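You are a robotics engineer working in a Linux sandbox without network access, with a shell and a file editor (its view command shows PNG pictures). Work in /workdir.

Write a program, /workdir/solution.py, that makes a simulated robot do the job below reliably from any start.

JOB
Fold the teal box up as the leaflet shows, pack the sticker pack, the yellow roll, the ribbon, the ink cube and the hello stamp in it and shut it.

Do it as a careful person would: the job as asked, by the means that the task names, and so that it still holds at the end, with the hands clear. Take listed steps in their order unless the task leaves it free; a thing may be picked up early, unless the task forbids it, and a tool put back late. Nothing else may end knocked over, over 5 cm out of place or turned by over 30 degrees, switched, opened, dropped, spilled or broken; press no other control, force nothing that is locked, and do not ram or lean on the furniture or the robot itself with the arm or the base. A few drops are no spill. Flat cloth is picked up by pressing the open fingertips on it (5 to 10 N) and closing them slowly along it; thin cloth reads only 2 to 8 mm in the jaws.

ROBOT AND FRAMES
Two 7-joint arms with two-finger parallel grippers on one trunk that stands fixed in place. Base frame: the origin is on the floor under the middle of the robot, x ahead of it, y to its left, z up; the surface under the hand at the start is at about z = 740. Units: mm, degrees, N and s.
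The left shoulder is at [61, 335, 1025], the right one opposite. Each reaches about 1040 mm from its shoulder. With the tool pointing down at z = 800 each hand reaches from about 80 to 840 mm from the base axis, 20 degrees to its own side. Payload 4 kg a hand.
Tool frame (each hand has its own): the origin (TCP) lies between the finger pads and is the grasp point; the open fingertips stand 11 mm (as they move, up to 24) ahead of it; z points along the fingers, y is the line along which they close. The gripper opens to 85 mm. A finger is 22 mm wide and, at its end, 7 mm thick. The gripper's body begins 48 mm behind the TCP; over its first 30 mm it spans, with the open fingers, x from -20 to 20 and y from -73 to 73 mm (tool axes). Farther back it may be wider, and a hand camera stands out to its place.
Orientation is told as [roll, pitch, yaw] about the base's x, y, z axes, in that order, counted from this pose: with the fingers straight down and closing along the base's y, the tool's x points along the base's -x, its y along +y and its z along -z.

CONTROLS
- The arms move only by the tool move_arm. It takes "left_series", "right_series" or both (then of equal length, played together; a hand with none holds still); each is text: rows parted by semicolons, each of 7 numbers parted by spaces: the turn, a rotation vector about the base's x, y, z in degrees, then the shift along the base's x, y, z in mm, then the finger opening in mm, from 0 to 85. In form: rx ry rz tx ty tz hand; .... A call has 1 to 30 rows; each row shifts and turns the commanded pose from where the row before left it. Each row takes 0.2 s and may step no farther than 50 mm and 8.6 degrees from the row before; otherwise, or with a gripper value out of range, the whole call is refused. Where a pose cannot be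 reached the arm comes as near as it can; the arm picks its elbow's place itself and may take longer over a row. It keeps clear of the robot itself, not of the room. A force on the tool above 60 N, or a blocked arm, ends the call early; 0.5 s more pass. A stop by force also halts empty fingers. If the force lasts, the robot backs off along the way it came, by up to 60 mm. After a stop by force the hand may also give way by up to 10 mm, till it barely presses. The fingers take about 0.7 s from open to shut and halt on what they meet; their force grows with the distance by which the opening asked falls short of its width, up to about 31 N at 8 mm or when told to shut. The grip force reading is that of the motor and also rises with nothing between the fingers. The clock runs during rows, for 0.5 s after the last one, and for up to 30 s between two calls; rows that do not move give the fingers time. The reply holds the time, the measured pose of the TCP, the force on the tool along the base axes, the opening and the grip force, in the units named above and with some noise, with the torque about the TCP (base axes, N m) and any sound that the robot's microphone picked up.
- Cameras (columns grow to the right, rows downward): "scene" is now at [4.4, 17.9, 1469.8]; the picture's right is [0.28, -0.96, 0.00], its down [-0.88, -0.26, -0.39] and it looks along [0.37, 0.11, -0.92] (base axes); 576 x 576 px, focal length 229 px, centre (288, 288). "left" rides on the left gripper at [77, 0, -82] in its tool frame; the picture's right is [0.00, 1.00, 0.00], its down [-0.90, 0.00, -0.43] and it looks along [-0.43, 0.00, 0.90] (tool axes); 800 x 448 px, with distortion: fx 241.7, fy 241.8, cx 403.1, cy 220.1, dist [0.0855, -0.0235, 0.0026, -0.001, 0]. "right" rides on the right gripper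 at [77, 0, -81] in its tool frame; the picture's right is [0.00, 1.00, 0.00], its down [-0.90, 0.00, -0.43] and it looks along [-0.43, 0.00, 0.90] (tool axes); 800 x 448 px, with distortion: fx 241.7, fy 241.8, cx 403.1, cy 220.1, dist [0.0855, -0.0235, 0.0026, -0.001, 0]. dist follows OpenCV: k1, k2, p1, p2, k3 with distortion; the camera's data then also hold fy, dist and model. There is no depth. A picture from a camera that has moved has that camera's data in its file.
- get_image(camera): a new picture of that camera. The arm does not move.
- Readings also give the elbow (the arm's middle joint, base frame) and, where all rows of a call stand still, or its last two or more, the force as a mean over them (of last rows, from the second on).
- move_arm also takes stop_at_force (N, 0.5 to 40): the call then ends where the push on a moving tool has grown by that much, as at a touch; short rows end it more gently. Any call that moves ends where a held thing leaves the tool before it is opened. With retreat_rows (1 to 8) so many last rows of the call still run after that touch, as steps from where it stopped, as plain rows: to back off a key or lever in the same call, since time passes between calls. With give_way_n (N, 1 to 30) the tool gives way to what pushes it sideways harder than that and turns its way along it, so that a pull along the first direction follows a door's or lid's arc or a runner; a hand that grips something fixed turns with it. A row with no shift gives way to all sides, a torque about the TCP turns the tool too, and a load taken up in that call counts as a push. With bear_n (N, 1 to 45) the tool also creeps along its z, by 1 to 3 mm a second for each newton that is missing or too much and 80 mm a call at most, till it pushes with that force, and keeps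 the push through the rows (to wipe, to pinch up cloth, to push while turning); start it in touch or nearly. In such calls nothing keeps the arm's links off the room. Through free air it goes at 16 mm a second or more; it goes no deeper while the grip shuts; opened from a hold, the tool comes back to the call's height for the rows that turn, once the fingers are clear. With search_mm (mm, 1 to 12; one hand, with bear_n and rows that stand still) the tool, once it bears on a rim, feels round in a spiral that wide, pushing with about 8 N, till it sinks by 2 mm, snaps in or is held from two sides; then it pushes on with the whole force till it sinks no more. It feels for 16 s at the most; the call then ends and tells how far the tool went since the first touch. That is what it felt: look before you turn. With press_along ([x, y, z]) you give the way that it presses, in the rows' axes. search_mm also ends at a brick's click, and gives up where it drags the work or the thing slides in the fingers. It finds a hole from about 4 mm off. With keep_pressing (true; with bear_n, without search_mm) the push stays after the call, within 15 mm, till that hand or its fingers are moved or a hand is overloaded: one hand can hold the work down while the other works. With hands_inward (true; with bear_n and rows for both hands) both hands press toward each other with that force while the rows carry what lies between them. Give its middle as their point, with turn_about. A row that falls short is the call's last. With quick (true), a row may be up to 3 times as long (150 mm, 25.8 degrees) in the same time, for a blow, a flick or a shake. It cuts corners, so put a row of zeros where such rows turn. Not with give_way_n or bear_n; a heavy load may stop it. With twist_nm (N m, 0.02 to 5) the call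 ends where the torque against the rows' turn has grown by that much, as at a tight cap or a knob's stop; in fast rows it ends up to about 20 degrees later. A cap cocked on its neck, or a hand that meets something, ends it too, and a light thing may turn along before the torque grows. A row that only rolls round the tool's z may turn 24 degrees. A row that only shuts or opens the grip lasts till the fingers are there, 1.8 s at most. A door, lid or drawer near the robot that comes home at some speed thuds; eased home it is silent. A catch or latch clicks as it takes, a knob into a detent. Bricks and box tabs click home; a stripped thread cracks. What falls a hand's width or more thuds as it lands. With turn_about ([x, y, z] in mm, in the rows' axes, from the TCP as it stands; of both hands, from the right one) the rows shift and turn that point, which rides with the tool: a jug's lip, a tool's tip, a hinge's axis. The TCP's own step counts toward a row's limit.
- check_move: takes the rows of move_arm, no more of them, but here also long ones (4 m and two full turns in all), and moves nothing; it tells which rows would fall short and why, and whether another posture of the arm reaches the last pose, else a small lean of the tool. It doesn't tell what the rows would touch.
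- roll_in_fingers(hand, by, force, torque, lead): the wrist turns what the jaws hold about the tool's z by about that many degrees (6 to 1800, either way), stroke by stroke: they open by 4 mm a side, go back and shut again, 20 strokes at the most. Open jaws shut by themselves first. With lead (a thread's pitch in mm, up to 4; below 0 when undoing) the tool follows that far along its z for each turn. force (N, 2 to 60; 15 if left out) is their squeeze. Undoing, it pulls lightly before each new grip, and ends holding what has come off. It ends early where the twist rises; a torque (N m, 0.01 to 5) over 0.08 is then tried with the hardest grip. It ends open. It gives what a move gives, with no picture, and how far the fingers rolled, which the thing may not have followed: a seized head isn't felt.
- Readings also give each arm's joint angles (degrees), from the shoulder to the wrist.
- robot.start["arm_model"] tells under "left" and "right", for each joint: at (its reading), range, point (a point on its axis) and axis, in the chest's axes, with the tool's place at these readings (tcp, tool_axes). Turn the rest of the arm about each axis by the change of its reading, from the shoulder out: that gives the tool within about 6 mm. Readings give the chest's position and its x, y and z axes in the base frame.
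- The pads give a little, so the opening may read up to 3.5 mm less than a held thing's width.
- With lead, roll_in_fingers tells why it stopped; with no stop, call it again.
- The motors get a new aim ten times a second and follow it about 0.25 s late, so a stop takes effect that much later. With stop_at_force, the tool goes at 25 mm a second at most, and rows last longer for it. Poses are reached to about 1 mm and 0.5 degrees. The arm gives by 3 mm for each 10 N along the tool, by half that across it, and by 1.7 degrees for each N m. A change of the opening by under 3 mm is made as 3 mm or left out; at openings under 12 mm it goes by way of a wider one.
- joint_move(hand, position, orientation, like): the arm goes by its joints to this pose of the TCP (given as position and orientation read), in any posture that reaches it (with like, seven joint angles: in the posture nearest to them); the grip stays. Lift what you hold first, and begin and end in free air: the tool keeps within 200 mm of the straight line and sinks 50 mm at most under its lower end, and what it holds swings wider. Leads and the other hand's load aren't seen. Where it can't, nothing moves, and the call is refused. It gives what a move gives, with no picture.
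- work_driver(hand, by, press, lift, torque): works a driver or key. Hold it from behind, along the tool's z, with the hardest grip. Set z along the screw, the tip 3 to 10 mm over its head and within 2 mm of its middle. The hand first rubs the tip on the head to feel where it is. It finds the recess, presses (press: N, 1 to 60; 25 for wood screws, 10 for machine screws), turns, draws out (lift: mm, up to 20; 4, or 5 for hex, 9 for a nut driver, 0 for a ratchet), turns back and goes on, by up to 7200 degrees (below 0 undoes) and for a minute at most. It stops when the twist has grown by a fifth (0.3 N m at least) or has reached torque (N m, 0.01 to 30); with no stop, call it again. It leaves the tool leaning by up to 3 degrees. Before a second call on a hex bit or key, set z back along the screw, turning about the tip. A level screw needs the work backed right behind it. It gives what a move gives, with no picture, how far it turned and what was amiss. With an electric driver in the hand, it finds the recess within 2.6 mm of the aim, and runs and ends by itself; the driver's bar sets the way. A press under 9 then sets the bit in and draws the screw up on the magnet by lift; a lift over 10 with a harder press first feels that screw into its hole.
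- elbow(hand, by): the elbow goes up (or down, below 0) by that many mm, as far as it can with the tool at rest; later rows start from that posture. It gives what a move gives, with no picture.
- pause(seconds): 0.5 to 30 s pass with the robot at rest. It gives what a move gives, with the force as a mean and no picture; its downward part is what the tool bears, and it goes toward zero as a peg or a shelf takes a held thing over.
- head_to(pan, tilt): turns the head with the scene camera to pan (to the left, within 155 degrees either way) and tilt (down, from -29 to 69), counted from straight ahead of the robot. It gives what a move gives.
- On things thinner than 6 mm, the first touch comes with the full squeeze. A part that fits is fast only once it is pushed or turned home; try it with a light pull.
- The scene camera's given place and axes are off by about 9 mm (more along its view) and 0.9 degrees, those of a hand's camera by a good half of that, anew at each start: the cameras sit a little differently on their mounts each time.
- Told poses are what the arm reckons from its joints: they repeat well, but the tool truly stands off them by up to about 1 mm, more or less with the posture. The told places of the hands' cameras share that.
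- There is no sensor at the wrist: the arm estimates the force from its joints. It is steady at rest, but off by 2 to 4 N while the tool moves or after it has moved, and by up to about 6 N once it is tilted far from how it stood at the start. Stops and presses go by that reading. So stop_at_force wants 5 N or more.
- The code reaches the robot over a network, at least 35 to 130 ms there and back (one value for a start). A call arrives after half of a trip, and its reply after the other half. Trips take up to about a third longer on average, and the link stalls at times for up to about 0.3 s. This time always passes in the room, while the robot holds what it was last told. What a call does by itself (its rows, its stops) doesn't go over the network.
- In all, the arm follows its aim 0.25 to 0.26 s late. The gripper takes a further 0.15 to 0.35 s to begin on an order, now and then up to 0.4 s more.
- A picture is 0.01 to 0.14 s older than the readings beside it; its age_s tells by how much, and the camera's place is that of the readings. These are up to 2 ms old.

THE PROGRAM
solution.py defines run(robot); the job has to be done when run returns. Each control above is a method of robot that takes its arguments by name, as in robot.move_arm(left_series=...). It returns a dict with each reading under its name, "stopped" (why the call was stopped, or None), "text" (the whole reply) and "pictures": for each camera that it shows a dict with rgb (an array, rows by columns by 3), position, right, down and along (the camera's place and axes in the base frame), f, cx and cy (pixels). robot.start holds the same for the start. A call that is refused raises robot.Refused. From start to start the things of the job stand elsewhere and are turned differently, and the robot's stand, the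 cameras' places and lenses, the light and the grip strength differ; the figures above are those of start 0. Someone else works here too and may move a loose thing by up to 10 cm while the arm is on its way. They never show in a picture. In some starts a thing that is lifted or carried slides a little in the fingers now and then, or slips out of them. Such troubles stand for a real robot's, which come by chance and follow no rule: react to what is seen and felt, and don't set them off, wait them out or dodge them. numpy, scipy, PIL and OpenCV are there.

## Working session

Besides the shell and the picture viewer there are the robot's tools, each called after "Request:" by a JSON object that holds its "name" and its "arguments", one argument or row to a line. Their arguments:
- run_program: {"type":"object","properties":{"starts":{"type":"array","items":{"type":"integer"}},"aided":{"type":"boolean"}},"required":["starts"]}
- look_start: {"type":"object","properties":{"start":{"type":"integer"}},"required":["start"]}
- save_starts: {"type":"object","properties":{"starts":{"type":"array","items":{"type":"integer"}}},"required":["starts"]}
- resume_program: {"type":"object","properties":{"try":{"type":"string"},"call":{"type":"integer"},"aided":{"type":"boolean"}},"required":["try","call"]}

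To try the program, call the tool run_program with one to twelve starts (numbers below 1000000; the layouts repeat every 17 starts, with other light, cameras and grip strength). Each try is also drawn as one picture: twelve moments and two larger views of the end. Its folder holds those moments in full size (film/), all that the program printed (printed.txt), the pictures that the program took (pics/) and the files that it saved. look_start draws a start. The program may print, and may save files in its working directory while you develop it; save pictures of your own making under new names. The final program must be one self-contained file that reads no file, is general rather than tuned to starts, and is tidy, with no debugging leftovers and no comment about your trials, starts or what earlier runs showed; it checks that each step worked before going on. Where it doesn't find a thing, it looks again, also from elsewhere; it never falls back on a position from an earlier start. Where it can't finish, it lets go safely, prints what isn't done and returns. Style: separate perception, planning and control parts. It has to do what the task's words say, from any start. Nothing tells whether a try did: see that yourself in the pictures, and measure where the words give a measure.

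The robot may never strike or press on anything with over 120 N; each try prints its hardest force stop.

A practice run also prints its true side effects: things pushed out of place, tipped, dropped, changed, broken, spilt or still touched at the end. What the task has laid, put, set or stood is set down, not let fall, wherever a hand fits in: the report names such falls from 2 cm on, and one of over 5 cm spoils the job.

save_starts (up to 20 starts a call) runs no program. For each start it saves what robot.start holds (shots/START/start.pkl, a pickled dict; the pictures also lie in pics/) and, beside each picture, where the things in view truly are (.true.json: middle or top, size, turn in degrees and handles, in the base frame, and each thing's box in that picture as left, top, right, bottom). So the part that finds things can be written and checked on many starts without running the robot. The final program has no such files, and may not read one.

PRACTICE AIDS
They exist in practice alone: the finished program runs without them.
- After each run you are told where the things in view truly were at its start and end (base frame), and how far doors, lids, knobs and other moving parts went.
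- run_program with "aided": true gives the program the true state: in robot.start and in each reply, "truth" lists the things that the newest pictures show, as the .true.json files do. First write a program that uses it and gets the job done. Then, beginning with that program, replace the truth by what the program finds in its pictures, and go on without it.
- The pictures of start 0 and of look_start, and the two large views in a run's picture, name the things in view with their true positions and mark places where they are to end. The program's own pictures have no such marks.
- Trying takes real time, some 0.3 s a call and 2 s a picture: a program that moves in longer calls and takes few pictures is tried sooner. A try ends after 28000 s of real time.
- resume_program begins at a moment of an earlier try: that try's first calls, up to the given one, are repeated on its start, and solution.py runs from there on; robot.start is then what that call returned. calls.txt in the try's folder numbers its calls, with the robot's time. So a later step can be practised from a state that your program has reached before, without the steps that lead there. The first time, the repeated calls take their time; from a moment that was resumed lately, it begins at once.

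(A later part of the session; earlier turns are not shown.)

```bash
cd /workdir; ls; ls dev; cat dev/base2.py; echo ------; cat dev/steps.py; echo ------; cat dev/e6.py; echo -----; cat dev/e4.py
```

```text
dev
last.sh
mont.py
pics
runs
shots
solution.py
start0
base0.py
base1.py
base2.py
e1.py
e2.py
e3.py
e4.py
e5.py
e6.py
geo.py
steps.py
tools.py
import numpy as np, cv2, math, time
np.set_printoptions(suppress=True)
from scipy.spatial.transform import Rotation as Rot
R0 = np.diag([-1.0, 1.0, -1.0])
LH, RH = 'left', 'right'
def V(*a): return np.array(a, float)
def sind(a): return math.sin(math.radians(a))
def cosd(a): return math.cos(math.radians(a))
def rz(deg): return Rot.from_rotvec([0, 0, deg], degrees=True).as_matrix()
def pose_of(r, h):
    return np.array(r[h+'_position'], float), Rot.from_euler('xyz', r[h+'_orientation'], degrees=True).as_matrix() @ R0
def tip_ahead(w):
    y = 37.0-(85-w)/2
    return math.sqrt(57.5**2-y*y)-33
def axes(o):
    """o = (yaw, lean toward +u, lean toward +v)"""
    return Rot.from_rotvec([-o[2], o[1], 0], degrees=True).as_matrix() @ rz(o[0]) @ R0
def attitude(R, h):
    z = -R[:, 2]; a = math.degrees(math.acos(np.clip(z[2], -1, 1))); n = max(math.hypot(z[0], z[1]), 1e-9)
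    lu, lv = a*z[0]/n, a*z[1]/n
    M = axes((0, lu, lv)).T @ R
    yaw = -math.degrees(math.atan2(M[1, 0], M[0, 0])); lo = -50 if h == LH else -310
    return V((yaw-lo) % 360+lo, lu, lv)
def corners(w):
    t = tip_ahead(w)
    return np.array([(x, y, t) for x in (-11, 11) for y in (-w/2-7, w/2+7)])
def tip(p, o, w=0):
    """pose with the middle of the fingertips over p and their lowest corner at p's height"""
    R = axes(o); q = V(*p)-R @ V(0, 0, tip_ahead(w))
    q[2] = p[2]-(corners(w) @ R.T)[:, 2].min()
    return q, o, w
def edge(p, o, toward, w=0):
    """pose with the fingertip edge that leads toward a direction at p"""
    R = axes(o); f = V(0, w/2+7, tip_ahead(w))
    if R[:, 1] @ V(*toward) < 0: f[1] *= -1
    return V(*p)-R @ f, o, w
def pad(p, o, toward, w):
    """pose with the lower edge of the pad that faces toward a direction at p"""
    R = axes(o); f = V(0, w/2, tip_ahead(w))
    if R[:, 1] @ V(*toward) > 0: f[1] *= -1
    return V(*p)-R @ f, o, w
STILL = (None,)
T0 = time.time()
SKIP = ('stopped','left_','right_','chest','head','time','left j','right j')
class Ctl:
    def __init__(s, robot):
        s.robot = robot; s.last = robot.start
        s.w = {h: float(min(85, robot.start[h+'_width'])) for h in (LH, RH)}
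        for h in s.w:
            if s.w[h] < 2: s.w[h] = 0
        s.cmd = {}
        for h in s.w: s.sync(h)
        s.truth = {}; s.calls = 0
        s.o = V(0,0,0); s.yaw = 0; s.K = np.eye(3)
        s.note(robot.start)
    def note(s, r):
        for t in r.get('truth', []) or []: s.truth[t['name']] = t
    def frame(s, x=None, y=None, yaw=None):
        if x is None:
            t = s.truth['teal box']; x, y = t['centre'][:2]; yaw = t['yaw'] % 360-180
        s.o = V(x, y, 740); s.yaw = yaw; s.K = rz(yaw)
    def pose(s, h):
        p, R = pose_of(s.last, h)
        return s.K.T @ (p-s.o), s.K.T @ R
    def force(s, h): return s.K.T @ V(*s.last[h+'_ft_force'])
    def say(s, h, tag=''):
        p, R = s.pose(h)
        print(tag, '#%d t=%.1f'%(s.calls, s.last['time']), h[0], 'p', p.round(1), 'F', s.force(h).round(1), 'w', s.last[h+'_width'], 'lag', (s.at(h)-p).round(1))
    def sync(s, h):
        p, R = pose_of(s.last, h); s.cmd[h] = (p, attitude(R, h))
    def path(s, h, wps, step, dstep=7.5):
        p0, o0 = s.cmd[h]; out = []
        for wp in wps:
            p, o, w = (list(wp)+[None, None])[:3]
            p = p0 if p is None else s.o + s.K @ V(*p)
            o = o0 if o is None else V(o[0]+s.yaw, *(s.K[:2, :2] @ V(*o[1:])))
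            if w is not None: s.w[h] = w
            n = int(max(1, math.ceil(np.linalg.norm(p-p0)/step), math.ceil(np.linalg.norm(o-o0)/dstep)))
            out += [(p0+(p-p0)*k/n, o0+(o-o0)*k/n, s.w[h]) for k in range(1, n+1)]
            p0, o0 = p, o
        return out
    def move(s, left=(), right=(), step=45, **kw):
        paths = {h: s.path(h, w, step) for h, w in ((LH, left), (RH, right))}
        n = max(len(r) for r in paths.values())
        for h, P in paths.items():
            P.insert(0, (*s.cmd[h], s.w[h])); P += [P[-1]]*(n+1-len(P))
        for i in range(0, n, 30):
            args = {}
            for h, P in paths.items():
                Q = P[i:i+31]
                args[h+'_series'] = ';'.join(' '.join('%.3f' % v for v in (*Rot.from_matrix(axes(b[1]) @ axes(a[1]).T).as_rotvec(degrees=True), *(b[0]-a[0]), b[2])) for a, b in zip(Q, Q[1:]))
                s.cmd[h] = Q[-1][:2]
            s.last = s.robot.move_arm(**args, **kw); s.note(s.last); s.calls += 1
            extra = [l[:170] for l in s.last['text'].split('\n') if not l.startswith(SKIP)]
            if extra or s.last['stopped']: print('  !', s.calls, s.last['stopped'] or '', extra)
            if 'out of reach' in s.last['text'] or 'commanded pose is now' in (s.last['stopped'] or ''):
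                raise RuntimeError('short')
            if s.last['stopped']:
                for h, P in paths.items():
                    pm = pose_of(s.last, h)[0]; best = None; Q = P[i:i+31]
                    for a, b in zip(Q, Q[1:]):
                        d = b[0]-a[0]; t = float(np.clip((pm-a[0]) @ d/max(d @ d, 1e-9), 0, 1))
                        e = np.linalg.norm(a[0]+t*d-pm)
                        if best is None or e < best[0]: best = (e, a[0]+t*d, a[1]+t*(b[1]-a[1]))
                    s.cmd[h] = best[1:]
                break
        return s.last
    def at(s, h): return s.K.T @ (s.cmd[h][0]-s.o)
    def by(s, h, *d): return (s.at(h)+V(*d),)
    def go(s, h, *wps, tag='', **kw):
        r = s.move(**{h: list(wps)}, **kw)
        if tag: s.say(h, tag)
        return r
    def press(s, hands, force, first=8):
        """from just above: push down till the force is about right"""
        s.move(left=[STILL]*2); f0 = {h: s.force(h)[2] for h in hands}
        s.move(**{h: [s.by(h, 0, 0, -first), STILL, STILL] for h in hands}, step=4)
        more = {h: min(20, (s.pose(h)[0][2]-s.at(h)[2])*(force/max(s.force(h)[2]-f0[h], 4)-1)) for h in hands}
        s.move(**{h: [s.by(h, 0, 0, -more[h]), STILL, STILL] for h in hands}, step=4)
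        for h in hands: s.say(h, 'press')
    def look(s, *cams, tag=''):
        out = {}
        for cam in cams:
            r = s.robot.get_image(camera=cam); s.note(r); s.calls += 1
            for t in r.get('truth', []) or []:
                if 'now' in t and abs(t['now']) > 0.6: out[t['name'][9:]] = t['now']
                if t['name'] == 'teal box': out['box'] = '%d,%d,%d/%d/%d' % (*t['centre'], t['yaw'], t['tilt'])
        sh = lambda k: k.replace('right ','N').replace('left ','F').replace(' ','').replace('frontear','fe').replace('backear','be').replace('lidwing','wing').replace('wall','')
        print('LOOK #%d %ds' % (s.calls, time.time()-T0), tag, ' '.join('%s=%s' % (sh(k), v) for k, v in sorted(out.items())))
        return r
------
def other(h): return LH if h == RH else RH
def hover(P, z): return (V(P[0][0], P[0][1], z), *P[1:])
def holder(h, u, v, yaw=None):
    return tip((u,v,4), (-90 if yaw is None else yaw,0,-30) if h == RH else (90 if yaw is None else yaw,0,30))
def hold(c, h, P, force=28):
    c.go(h, hover(P,45), P)
    c.press((h,), force)
def unhold(c, h, z=110):
    c.go(h, (V(*c.at(h)[:2], 35),), step=8)
    c.go(h, (V(*c.at(h)[:2], z),))
class Fold:
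    """a panel that lies flat: hinge point, outward direction, length; worked by hand h"""
    def __init__(s, h, hinge, out, length, yaw, along=(0,0,0), lean=0, lean0=0):
        s.h, s.hinge, s.out, s.len, s.yaw, s.along, s.lean, s.lean0 = h, V(*hinge, 0), V(*out, 0), length, yaw, V(*along), lean, lean0
    def at(s, d, z, lean=12, k=0):
        side = s.along/max(np.linalg.norm(s.along), 1e-9)
        l = lean*s.out+(s.lean0+(s.lean-s.lean0)*k)*side
        o = (s.yaw, l[0], l[1])
        P = pad(s.hinge+s.out*d+s.along*k+V(0,0,z), o, -s.out, 60)
        P[0][2] += 11*abs(sind(s.lean0+(s.lean-s.lean0)*k))
        return P
    def arc(s, a):
        r = s.len-7
        return s.at(r*cosd(a)+2*sind(a), 1.5+r*sind(a)-2*cosd(a), k=min(1, max(0, (a-60)/50)))
def settle(c, h, *wps):
    c.go(h, *wps, STILL, STILL)
    print('settle', h, (c.at(h)-c.pose(h)[0]).round(1))
    c.cmd[h] = (pose_of(c.last, h)[0], c.cmd[h][1])
def crack(c, f, push=10):
    h, n = f.h, f.len
    settle(c, h, f.at(n+6, 12, 5))
    c.go(h, f.at(n+6, -2, 5), f.at(n-push, -2, 5), STILL, STILL, step=4, tag='push')
    def P(a, r, lead): return f.at(r*cosd(a)-lead*sind(a), 0.6+r*sind(a)+lead*cosd(a), 5)
    c.go(h, *[P(a, n-push, 4) for a in (0,6,12,18,24,30)], STILL, STILL, tag='lift')
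    c.look(other(h))
    c.go(h, P(24, n-push, 3), P(19, n-push, 2), P(14, n-push, 1), P(14, n-4, 1), P(14, n+1, 1), P(14, n+7, 1))
    c.look(other(h))
def swing(c, f, top):
    h, n = f.h, f.len
    c.go(h, f.at(n+6, 2.5), f.at(n-5, 2.5), step=5)
    c.go(h, *[f.at(n*cosd(a)-5, max(2.8, n*sind(a)-5)) for a in (15,20,25,32,40,50,60)], STILL, STILL, tag='60')
    c.go(h, *[f.arc(a) for a in range(70, top, 8)], f.arc(top), *[STILL]*15, tag='over')
    c.look(other(h), tag='held')
    c.go(h, *[f.arc(a) for a in range(top-12, 99, -12)], f.at(8, n-5, k=1), f.at(22, n-3, k=1), step=12)
    c.look(other(h), tag='rest')
def carry(c, h, grip, x, y, yaw=0):
    """pinch a wall and move the box's middle to x, y"""
    c.go(h, hover((grip[0], grip[1], 45), 90), (grip[0], grip[1], 45))
    c.go(h, (None, None, 0), STILL, tag='pinch')
def shift(c, h, x, y):
    p = c.at(h); o = c.cmd[h][1]; o = (o[0]-c.yaw, *(c.K[:2,:2].T @ o[1:]))
    c.frame(x, y, 0)
    c.go(h, (p, o), STILL, step=20)
    c.go(h, (None, None, 40), STILL)
------
def run(robot):
    c = Ctl(robot); c.frame()
    f = Fold(LH, (-86,0), (-1,0), 45, 270, (0,30,0), 15)
    h, n, push = LH, 45, 16
    c.go(RH, c.by(RH,0,0,-6), step=3)
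    settle(c, h, f.at(n+6, 12, 6))
    c.go(h, f.at(n+6, -2, 6), f.at(n-4, -2, 6), step=4)
    c.move(left=[f.at(n-push, -2, 6), STILL, STILL], right=[c.by(RH,-8,0,0)], step=3); c.say(LH); c.say(RH)
    def P(a, r, lead): return f.at(r*cosd(a)-lead*sind(a), 0.6+r*sind(a)+lead*cosd(a), 6)
    for a in (0,8,16,24,32,40):
        c.go(h, P(a, n-push, 4), STILL, STILL, step=3, tag='lift%d' % a)
        if a in (8, 24, 40): c.look(RH)
    c.say(RH)
    for a, l in ((30,2), (22,0), (16,-1)):
        c.go(h, P(a, n-push+4, l), STILL, STILL, step=3, tag='back%d' % a)
    c.look(RH)
    c.move(left=[P(16, n+7, 0)], right=[c.by(RH,8,0,0)], step=3)
    c.look(RH)
    swing(c, f, 166)
-----
def run(robot):
    c = Ctl(robot); c.frame()
    near = Fold(LH, (-86,0), (-1,0), 45, 270, (0,30,0), 15)
    far = Fold(RH, (86,0), (1,0), 45, -270, (0,-30,0), 15)
    H = holder(RH, 0, -50)
    c.move(left=[hover(near.at(51,0,3), 150)], right=[hover(H, 200), hover(H, 100)])
    hold(c, RH, H)
    c.look(RH); c.frame()
    crack(c, near)
    swing(c, near, 166)
    G = tip((-86,20,15), (270,0,10), 45)
    c.go(LH, hover(near.at(30,42,k=1), 85), hover(G, 85), G)
    c.move(left=[(None, None, 0), STILL, STILL], right=[(V(*c.at(RH)[:2], 35),), (V(*c.at(RH)[:2], 110),)], step=25)
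    c.say(LH, 'pinch')
    c.move(right=[(V(0,-170,150), (-180,0,-15))])
    shift(c, LH, 410, -230)
    H = holder(LH, 0, 45)
    c.go(LH, c.by(LH,0,0,70))
    c.move(left=[(V(-40,140,150), (180,0,15), 0), hover(H, 100)], right=[(V(100,-100,150), (-270,0,0)), hover(far.at(51,0,3), 100)])
    hold(c, LH, H)
    c.look(LH); c.frame()
    crack(c, far)
    swing(c, far, 166)
```

```bash
cd /workdir; cat dev/geo.py; echo ------; cat dev/tools.py; echo -----; cat last.sh mont.py; ls start0/pics; cat shots/14/pics/000_scene.true.json | head -150
```

```text
"""Offline clearance model: gripper and box as point clouds."""
import numpy as np, math, cv2
from scipy.spatial import cKDTree
from scipy.spatial.transform import Rotation as Rot
def tip_ahead(w):
    y = 37.0-(85-w)/2
    return math.sqrt(57.5**2-y*y)-33
def boxpts(lo, hi, s):
    ax = [np.linspace(a, b, max(2, int(math.ceil((b-a)/s))+1)) for a, b in zip(lo, hi)]
    G = np.stack(np.meshgrid(*ax, indexing='ij'), -1).reshape(-1, 3)
    on = np.zeros(len(G), bool)
    for k in range(3): on |= np.isclose(G[:, k], lo[k]) | np.isclose(G[:, k], hi[k])
    return G[on]
_c = {}
def gripper(w):
    w = round(w)
    if w in _c: return _c[w]
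    t = tip_ahead(w); h = w/2; P = []
    for s in (1, -1):
        m = np.array([1, s, 1])
        P.append(boxpts((-11, h, t-37.5), (11, h+7, t), 1.5)*m)
        P.append(boxpts((-7.5, h+7, t-37.5), (7.5, h+13.5, t-6), 2)*m)
        kn = 63+15*w/85
        for b in np.arange(37.5-t, 105, 3):
            out = np.interp(b, [37.5-t, 46-t, 72-27*w/85, 105], [h+13.5, h+28, kn, kn-15+15*w/85])
            inn = np.interp(b, [37.5-t, 48, 49], [h, h*0.6, 0])
            x = 14 if b < 35 else 19
            P.append(boxpts((-x, inn, -b-0.1), (x, out, -b), 3)*m)
    for b in np.arange(70, 360, 4):
        r = 40 if b < 140 else 47
        a = np.linspace(0, 2*np.pi, 60)
        P.append(np.stack([r*np.cos(a), r*np.sin(a), -b+0*a], 1))
    P.append(boxpts((-57, -22, -127), (-35, 22, -87), 4))
    P.append(boxpts((35, -22, -125), (105, 22, -78), 4))
    P.append(boxpts((35, -55, -185), (90, 55, -140), 4))
    _c[w] = np.vstack(P)
    return _c[w]
def gpts(p, R, w): return gripper(w) @ np.asarray(R).T + np.asarray(p)
def rotm(a, d): return Rot.from_rotvec(np.array(a, float)*d, degrees=True).as_matrix()
def panels():
    P = {'base': (None, None, None, [(-86,-81),(86,-81),(86,81),(-86,81)])}
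    for n, s in (('far', 1), ('near', -1)):
        P[n] = ('base', (86*s, 0), (0, -s, 0), [(86*s,-79),(131*s,-79),(131*s,77.5),(86*s,77.5)])
        P[n+'F'] = (n, (0, 77.5), (1, 0, 0), [(89*s,77.5),(129*s,77.5),(129*s,122),(115*s,136),(89*s,136)])
        P[n+'B'] = (n, (0, -79), (-1, 0, 0), [(89*s,-79),(129*s,-79),(129*s,-118),(117*s,-130),(89*s,-130)])
    P['front'] = ('base', (0, 81), (1, 0, 0), [(-85,81),(85,81),(85,126.5),(-85,126.5)])
    P['top'] = ('front', (0, 126.5), (1, 0, 0), [(-83,126.5),(83,126.5),(83,133.5),(-83,133.5)])
    P['inner'] = ('top', (0, 133.5), (1, 0, 0), [(-82,133.5),(82,133.5),(82,175),(-82,175)])
    P['back'] = ('base', (0, -81), (-1, 0, 0), [(-85,-81),(85,-81),(85,-126),(-85,-126)])
    P['lid'] = ('back', (0, -126), (-1, 0, 0), [(-81,-126),(81,-126),(81,-277),(-81,-277)])
    P['flap'] = ('lid', (0, -277), (-1, 0, 0), [(-77,-277),(77,-277),(65,-316),(-65,-316)])
    for n, s in (('farW', 1), ('nearW', -1)):
        P[n] = ('lid', (81*s, 0), (0, -s, 0), [(81*s,-133),(105*s,-140),(119*s,-160),(119*s,-260),(81*s,-272)])
    return P
PAN = panels()
def fk(ang):
    T = {}
    for n, (par, pt, ax, poly) in PAN.items():
        if par is None: T[n] = (np.eye(3), np.zeros(3)); continue
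        R = rotm(ax, ang.get(n, 0)); c = np.array([*pt, 1.5]); Rp, tp = T[par]
        T[n] = (Rp @ R, Rp @ (c-R @ c)+tp)
    return T
_p = {}
def ppts(n):
    if n not in _p:
        poly = np.array(PAN[n][3], np.float32); lo, hi = poly.min(0), poly.max(0)
        G = np.stack(np.meshgrid(np.arange(lo[0], hi[0]+.1, 1.5), np.arange(lo[1], hi[1]+.1, 1.5)), -1).reshape(-1, 2)
        G = G[[cv2.pointPolygonTest(poly, (float(a), float(b)), False) >= 0 for a, b in G]]
        _p[n] = cKDTree(np.c_[G, np.full(len(G), 1.5)])
    return _p[n]
def clear_box(pose, ang, lim=25):
    G = gpts(*pose); out = {}
    for n, (R, t) in fk(ang).items():
        d = ppts(n).query((G-t) @ R, distance_upper_bound=lim+2)[0].min()-1.5
        if d < lim: out[n] = round(float(d), 1)
    if G[:, 2].min() < lim: out['table'] = round(float(G[:, 2].min()), 1)
    return out
def clear_hands(a, b): return round(float(cKDTree(gpts(*a)).query(gpts(*b))[0].min()), 1)
def draw(poses, ang, sc=1.5):
    """views: from the robot (v left, z up), from above, from the front wall side"""
    ims = []
    for ax, (x0, x1), (y0, y1) in (((lambda P: (-P[:,1], P[:,2])), (-230, 330), (-20, 330)), ((lambda P: (-P[:,1], P[:,0])), (-230, 330), (-175, 175)), ((lambda P: (P[:,0], P[:,2])), (-280, 280), (-20, 330))):
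        im = np.full((int((y1-y0)*sc), int((x1-x0)*sc), 3), 255, np.uint8)
        def px(P):
            x, y = ax(P); return np.stack([(x-x0)*sc, (y1-y)*sc], 1).astype(np.int32)
        for pose, col in zip(poses, ((200,60,60), (60,60,200), (200,150,0), (120,120,120))):
            q = px(gpts(*pose)); ok = (q >= 0).all(1) & (q[:,0] < im.shape[1]) & (q[:,1] < im.shape[0]); im[q[ok,1], q[ok,0]] = col
        for n, (R, t) in fk(ang).items():
            P = np.array([(*p, 1.5) for p in PAN[n][3]]) @ R.T+t
            cv2.polylines(im, [px(P)], True, (0,130,120), 2)
        cv2.rectangle(im, (0,0), (im.shape[1]-1, im.shape[0]-1), (0,0,0))
        ims.append(im)
    return np.hstack(ims)
------
import json, numpy as np, cv2
from PIL import Image
def load(path):
    d=json.load(open(path.replace('.png','.json')))
    for k in ('position','right','down','along'): d[k]=np.array(d[k],float)
    d['rgb']=np.array(Image.open(path).convert('RGB'))
    return d
def project(c,P):
    P=np.asarray(P,float)-c['position']
    z=P@c['along']; x=P@c['right']/z; y=P@c['down']/z
    if 'dist' in c:
        k1,k2,p1,p2,k3=c['dist']; r2=x*x+y*y
        rad=1+k1*r2+k2*r2*r2+k3*r2**3
        xd=x*rad+2*p1*x*y+p2*(r2+2*x*x); yd=y*rad+p1*(r2+2*y*y)+2*p2*x*y
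        bad=(r2>3.6)
        x,y=np.where(bad,99,xd),np.where(bad,99,yd)
    u=c['cx']+c['f']*x; v=c['cy']+c.get('fy',c['f'])*y
    return np.stack([np.where(z>1,u,-1e4),np.where(z>1,v,-1e4)],-1)
def ortho(c,origin,ax,ay,nx,ny,res):
    i,j=np.meshgrid(np.arange(nx),np.arange(ny))
    P=np.array(origin)+i[...,None]*res*np.array(ax)+j[...,None]*res*np.array(ay)
    uv=project(c,P).astype(np.float32)
    return cv2.remap(c['rgb'],uv[...,0],uv[...,1],cv2.INTER_CUBIC)
-----
#!/bin/bash
d=$(ls -d /workdir/runs/*/ | sort | tail -1); echo $d; cut -c1-${1:-330} $d/printed.txt; ls $d/pics | grep png | tr '\n' ' '
#!/usr/bin/env python3
"""mont.py [run-prefix|last] cols scale names... -> pics/m.png"""
import sys, glob
from PIL import Image, ImageDraw
run = sorted(glob.glob('/workdir/runs/*/'))[-1] if sys.argv[1]=='last' else glob.glob('/workdir/runs/'+sys.argv[1]+'*/')[0]
cols=int(sys.argv[2]); sc=float(sys.argv[3]); names=sys.argv[4:]
fs=sorted(f for f in glob.glob(run+'pics/*.png') if not f.split('/')[-1].startswith('000'))
if names:
    sel=[]
    for n in names:
        if ':' in n:
            a,b=n.split(':'); sel+=fs[int(a) if a else None:int(b) if b else None]
        else: sel+=[f for f in fs if n in f.split('/')[-1]]
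    fs=sel
w,h=int(800*sc),int(448*sc)
W=Image.new('RGB',(w*cols,h*((len(fs)+cols-1)//cols)))
for i,f in enumerate(fs):
    im=Image.open(f).convert('RGB')
    if 'scene' in f: im=im.crop((128,130,528,354))
    im=im.resize((w,h),Image.LANCZOS); ImageDraw.Draw(im).text((4,4),f.split('/')[-1][:-4],fill=(255,255,0))
    W.paste(im,((i%cols)*w,(i//cols)*h))
W.save('/workdir/pics/m.png'); print(run,[f.split('/')[-1] for f in fs])
000_left.json
000_left.png
000_right.json
000_right.png
000_scene.json
000_scene.png
{"time_s": 0.0, "things": [{"name": "teal box", "centre": [493.0, -213.0, 741.0], "size": [173.0, 163.0, 3.0], "yaw": 179.0, "tilt": 0, "foot_top_z": [740.0, 743.0], "box": [288, 254, 338, 296]}, {"name": "sticker pack", "centre": [442.0, 82.0, 748.0], "size": [70.0, 50.0, 16.0], "yaw": -137.0, "tilt": 0, "foot_top_z": [740.0, 756.0], "box": [226, 286, 250, 307]}, {"name": "teal box inside", "top": [493.0, -215.0, 743.0], "size": [146.0, 126.0], "yaw": 179.0}, {"name": "yellow roll", "centre": [559.0, 100.0, 751.0], "size": [47.0, 47.0, 22.0], "yaw": 87.0, "tilt": 0, "foot_top_z": [740.0, 762.0], "box": [224, 265, 237, 278]}, {"name": "ribbon", "centre": [347.0, 65.0, 749.0], "size": [42.0, 42.0, 18.0], "yaw": 105.0, "tilt": 0, "foot_top_z": [740.0, 758.0], "box": [238, 312, 251, 325]}, {"name": "ink cube", "centre": [412.0, 184.0, 749.0], "size": [33.0, 33.0, 19.0], "yaw": 37.0, "tilt": 0, "foot_top_z": [740.0, 759.0], "box": [203, 301, 217, 314]}, {"name": "hello stamp", "centre": [506.0, 185.0, 750.0], "size": [50.0, 30.0, 20.0], "yaw": -159.0, "tilt": 0, "foot_top_z": [740.0, 760.0], "box": [203, 278, 216, 293]}, {"name": "black thumb nut", "centre": [550.0, 400.0, 867.0], "size": [30.0, 29.0, 14.0], "yaw": -90.0, "tilt": 0, "foot_top_z": [860.0, 874.0], "box":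 [128, 262, 140, 272]}, {"name": "white drive gear", "centre": [550.0, 400.0, 853.0], "size": [36.0, 34.0, 12.0], "yaw": -90.0, "tilt": 0, "foot_top_z": [847.0, 859.0], "box": [130, 264, 143, 275]}, {"name": "orange collar", "centre": [550.0, 400.0, 841.0], "size": [25.0, 24.0, 12.0], "yaw": -90.0, "tilt": 0, "foot_top_z": [835.0, 847.0]}, {"name": "new roller", "centre": [500.0, 280.0, 754.0], "size": [30.0, 29.0, 28.0], "yaw": -90.0, "tilt": 0, "foot_top_z": [740.0, 768.0], "box": [177, 285, 189, 296]}, {"name": "ball bearing", "centre": [550.0, 400.0, 829.0], "size": [22.0, 21.0, 11.0], "yaw": -90.0, "tilt": 0, "foot_top_z": [824.0, 835.0]}, {"name": "brass sleeve", "centre": [550.0, 400.0, 815.0], "size": [16.0, 15.0, 18.0], "yaw": -90.0, "tilt": 0, "foot_top_z": [806.0, 824.0]}, {"name": "green guide wheel", "centre": [550.0, 400.0, 801.0], "size": [40.0, 38.0, 10.0], "yaw": -90.0, "tilt": 0, "foot_top_z": [796.0, 806.0], "box": [138, 273, 151, 283]}, {"name": "worn roller", "centre": [550.0, 400.0, 782.0], "size": [30.0, 29.0, 28.0], "yaw": -90.0, "tilt": 0, "foot_top_z": [768.0, 796.0], "box": [144, 279, 153, 286]}, {"name": "teal box front wall", "centre": [494.0, -109.0, 741.0], "moves": "turns", "axis": [1.0, -0.01, 0.0], "pivot": [494.0, -132.0, 741.0], "now": -0.0, "shut_open": [90.0, 0.0], "box": [277, 259, 296, 298]}]}
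```

View /workdir/start0/pics/000_scene.png

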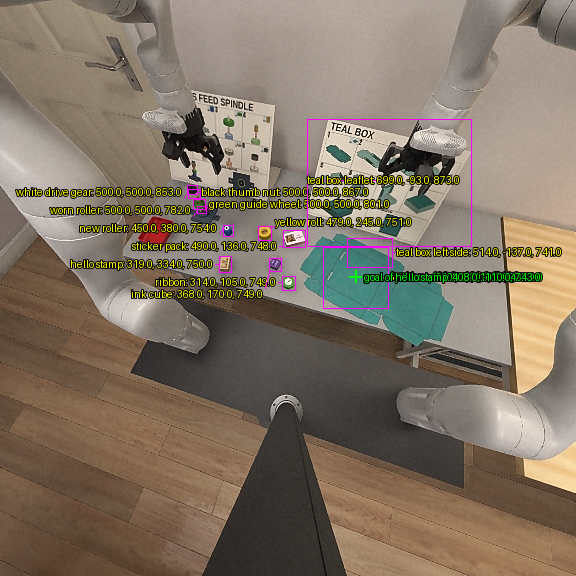

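View /workdir/start0/pics/000_right.png

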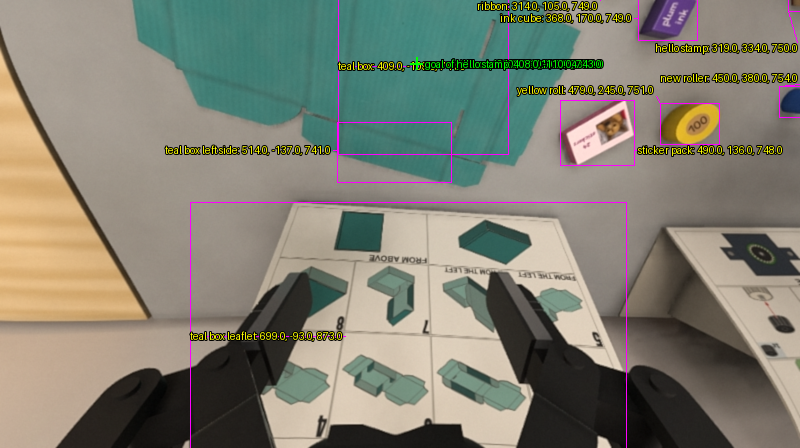

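```bash
cd /workdir; ls pics runs; ls runs/025*; cat runs/025*/printed.txt | cut -c1-250; cat runs/025*/calls.txt | cut -c1-150
```

```text
pics:
l.png
l0.png
l1.png
l2.png
l3.png
l4.png
l5.png
m.png
m0.png
m1.png
o016.png
o018.png
o020.png
o023.png

runs:
002_start0
003_start14
004_start14
005_start14
006_start14
007_start14
008_start14
009_start14
010_start14
011_start14
012_start14
013_start14
014_start14
015_start14
016_start14
017_start14
018_start14
019_start14
020_start14
021_start14
022_start14
023_start14
024_start14
025_start14
calls.txt
film
film.png
pics
printed.txt
solution.py
settle left [-1.1  0.5  0.5]
 #4 t=20.9 l p [-100.5   -1.3   21. ] F [-18.4   5.8   6.6] w 63.2 lag [13.3  1.3 -0.9]
 #4 t=20.9 r p [ -0.8 -63.1  28.2] F [ 4.3 -1.5 37.7] w 0.0 lag [-7.5 -0.1 -5.9]
lift0 #5 t=22.6 l p [-100.3   -1.1   22.6] F [-16.8   4.3  -0.4] w 62.8 lag [13.1  1.1  4.1]
lift8 #6 t=24.0 l p [-99.7  -1.   26.1] F [-15.9   4.3  -0.9] w 62.4 lag [13.4  1.   4.5]
LOOK #7 21s  box=494,-213,741/179/0 Nside=6.6
lift16 #8 t=25.7 l p [-98.8  -0.8  30. ] F [-15.7   3.6  -1.2] w 62.4 lag [13.9  0.8  4.5]
lift24 #9 t=27.1 l p [-97.2  -0.8  33.9] F [-16.6   3.8  -1.1] w 62.8 lag [14.2  0.8  4.2]
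LOOK #10 28s  box=495,-214,741/179/0 Nside=16.6
lift32 #11 t=28.7 l p [-94.8  -0.8  38.6] F [-18.3   5.2   1.5] w 62.8 lag [14.2  0.8  2.8]
lift40 #12 t=30.1 l p [-91.8  -0.8  43.9] F [-17.3   5.4   4.2] w 63.2 lag [14.   0.8  0.5]
LOOK #13 36s  box=495,-214,741/179/0 Nside=31.1
 #13 t=30.1 r p [  0.7 -63.5  28.1] F [ 6.1 -1.7 37.1] w 0.0 lag [-9.   0.3 -5.8]
back30 #14 t=31.9 l p [-95.1  -0.5  39.4] F [-11.3   2.3   2.3] w 62.0 lag [9.4 0.5 1.5]
back22 #15 t=33.5 l p [-97.2  -0.5  34. ] F [-10.7   4.2   3.4] w 62.0 lag [8.5 0.5 1. ]
back16 #16 t=34.9 l p [-98.3  -0.5  29.6] F [-10.7   4.7   4.5] w 62.0 lag [8.2 0.5 1.2]
LOOK #17 47s  box=495,-214,741/179/0 Nside=10.3
LOOK #19 53s  box=496,-214,741/179/0 Nside=12.6
60 #21 t=41.4 l p [-80.9  -0.8  58.8] F [-4.9  1.  -1.1] w 60.8 lag [2.8 0.8 0. ]
over #22 t=47.6 l p [-25.3  32.6  47.9] F [-7.   2.6 12. ] w 61.6 lag [ 1.1  3.1 -8.3]
LOOK #23 76s held box=496,-214,741/179/0 Nbe=-33.0 Nfe=-33.0 Nside=148.0
LOOK #25 83s rest box=496,-214,741/179/0 Nbe=-13.2 Nfe=-13.1 Nside=82.5
1 6.7 s move_arm
2 8.5 s move_arm
3 9.7 s move_arm
4 10.7 s move_arm
5 12.1 s move_arm
6 13.6 s move_arm
7 13.7 s get_image
8 15.5 s move_arm
9 17.1 s move_arm
10 19.1 s move_arm
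11 20.9 s move_arm
12 22.6 s move_arm
13 24.0 s move_arm
14 24.1 s get_image
15 25.7 s move_arm
16 27.1 s move_arm
17 27.2 s get_image
18 28.7 s move_arm
19 30.1 s move_arm
20 30.2 s get_image
21 31.9 s move_arm
22 33.5 s move_arm
23 34.9 s move_arm
24 35.0 s get_image
25 37.0 s move_arm
26 37.1 s get_image
27 39.0 s move_arm
28 41.4 s move_arm
29 47.6 s move_arm
30 47.7 s get_image
31 50.2 s move_arm
32 50.3 s get_image
```

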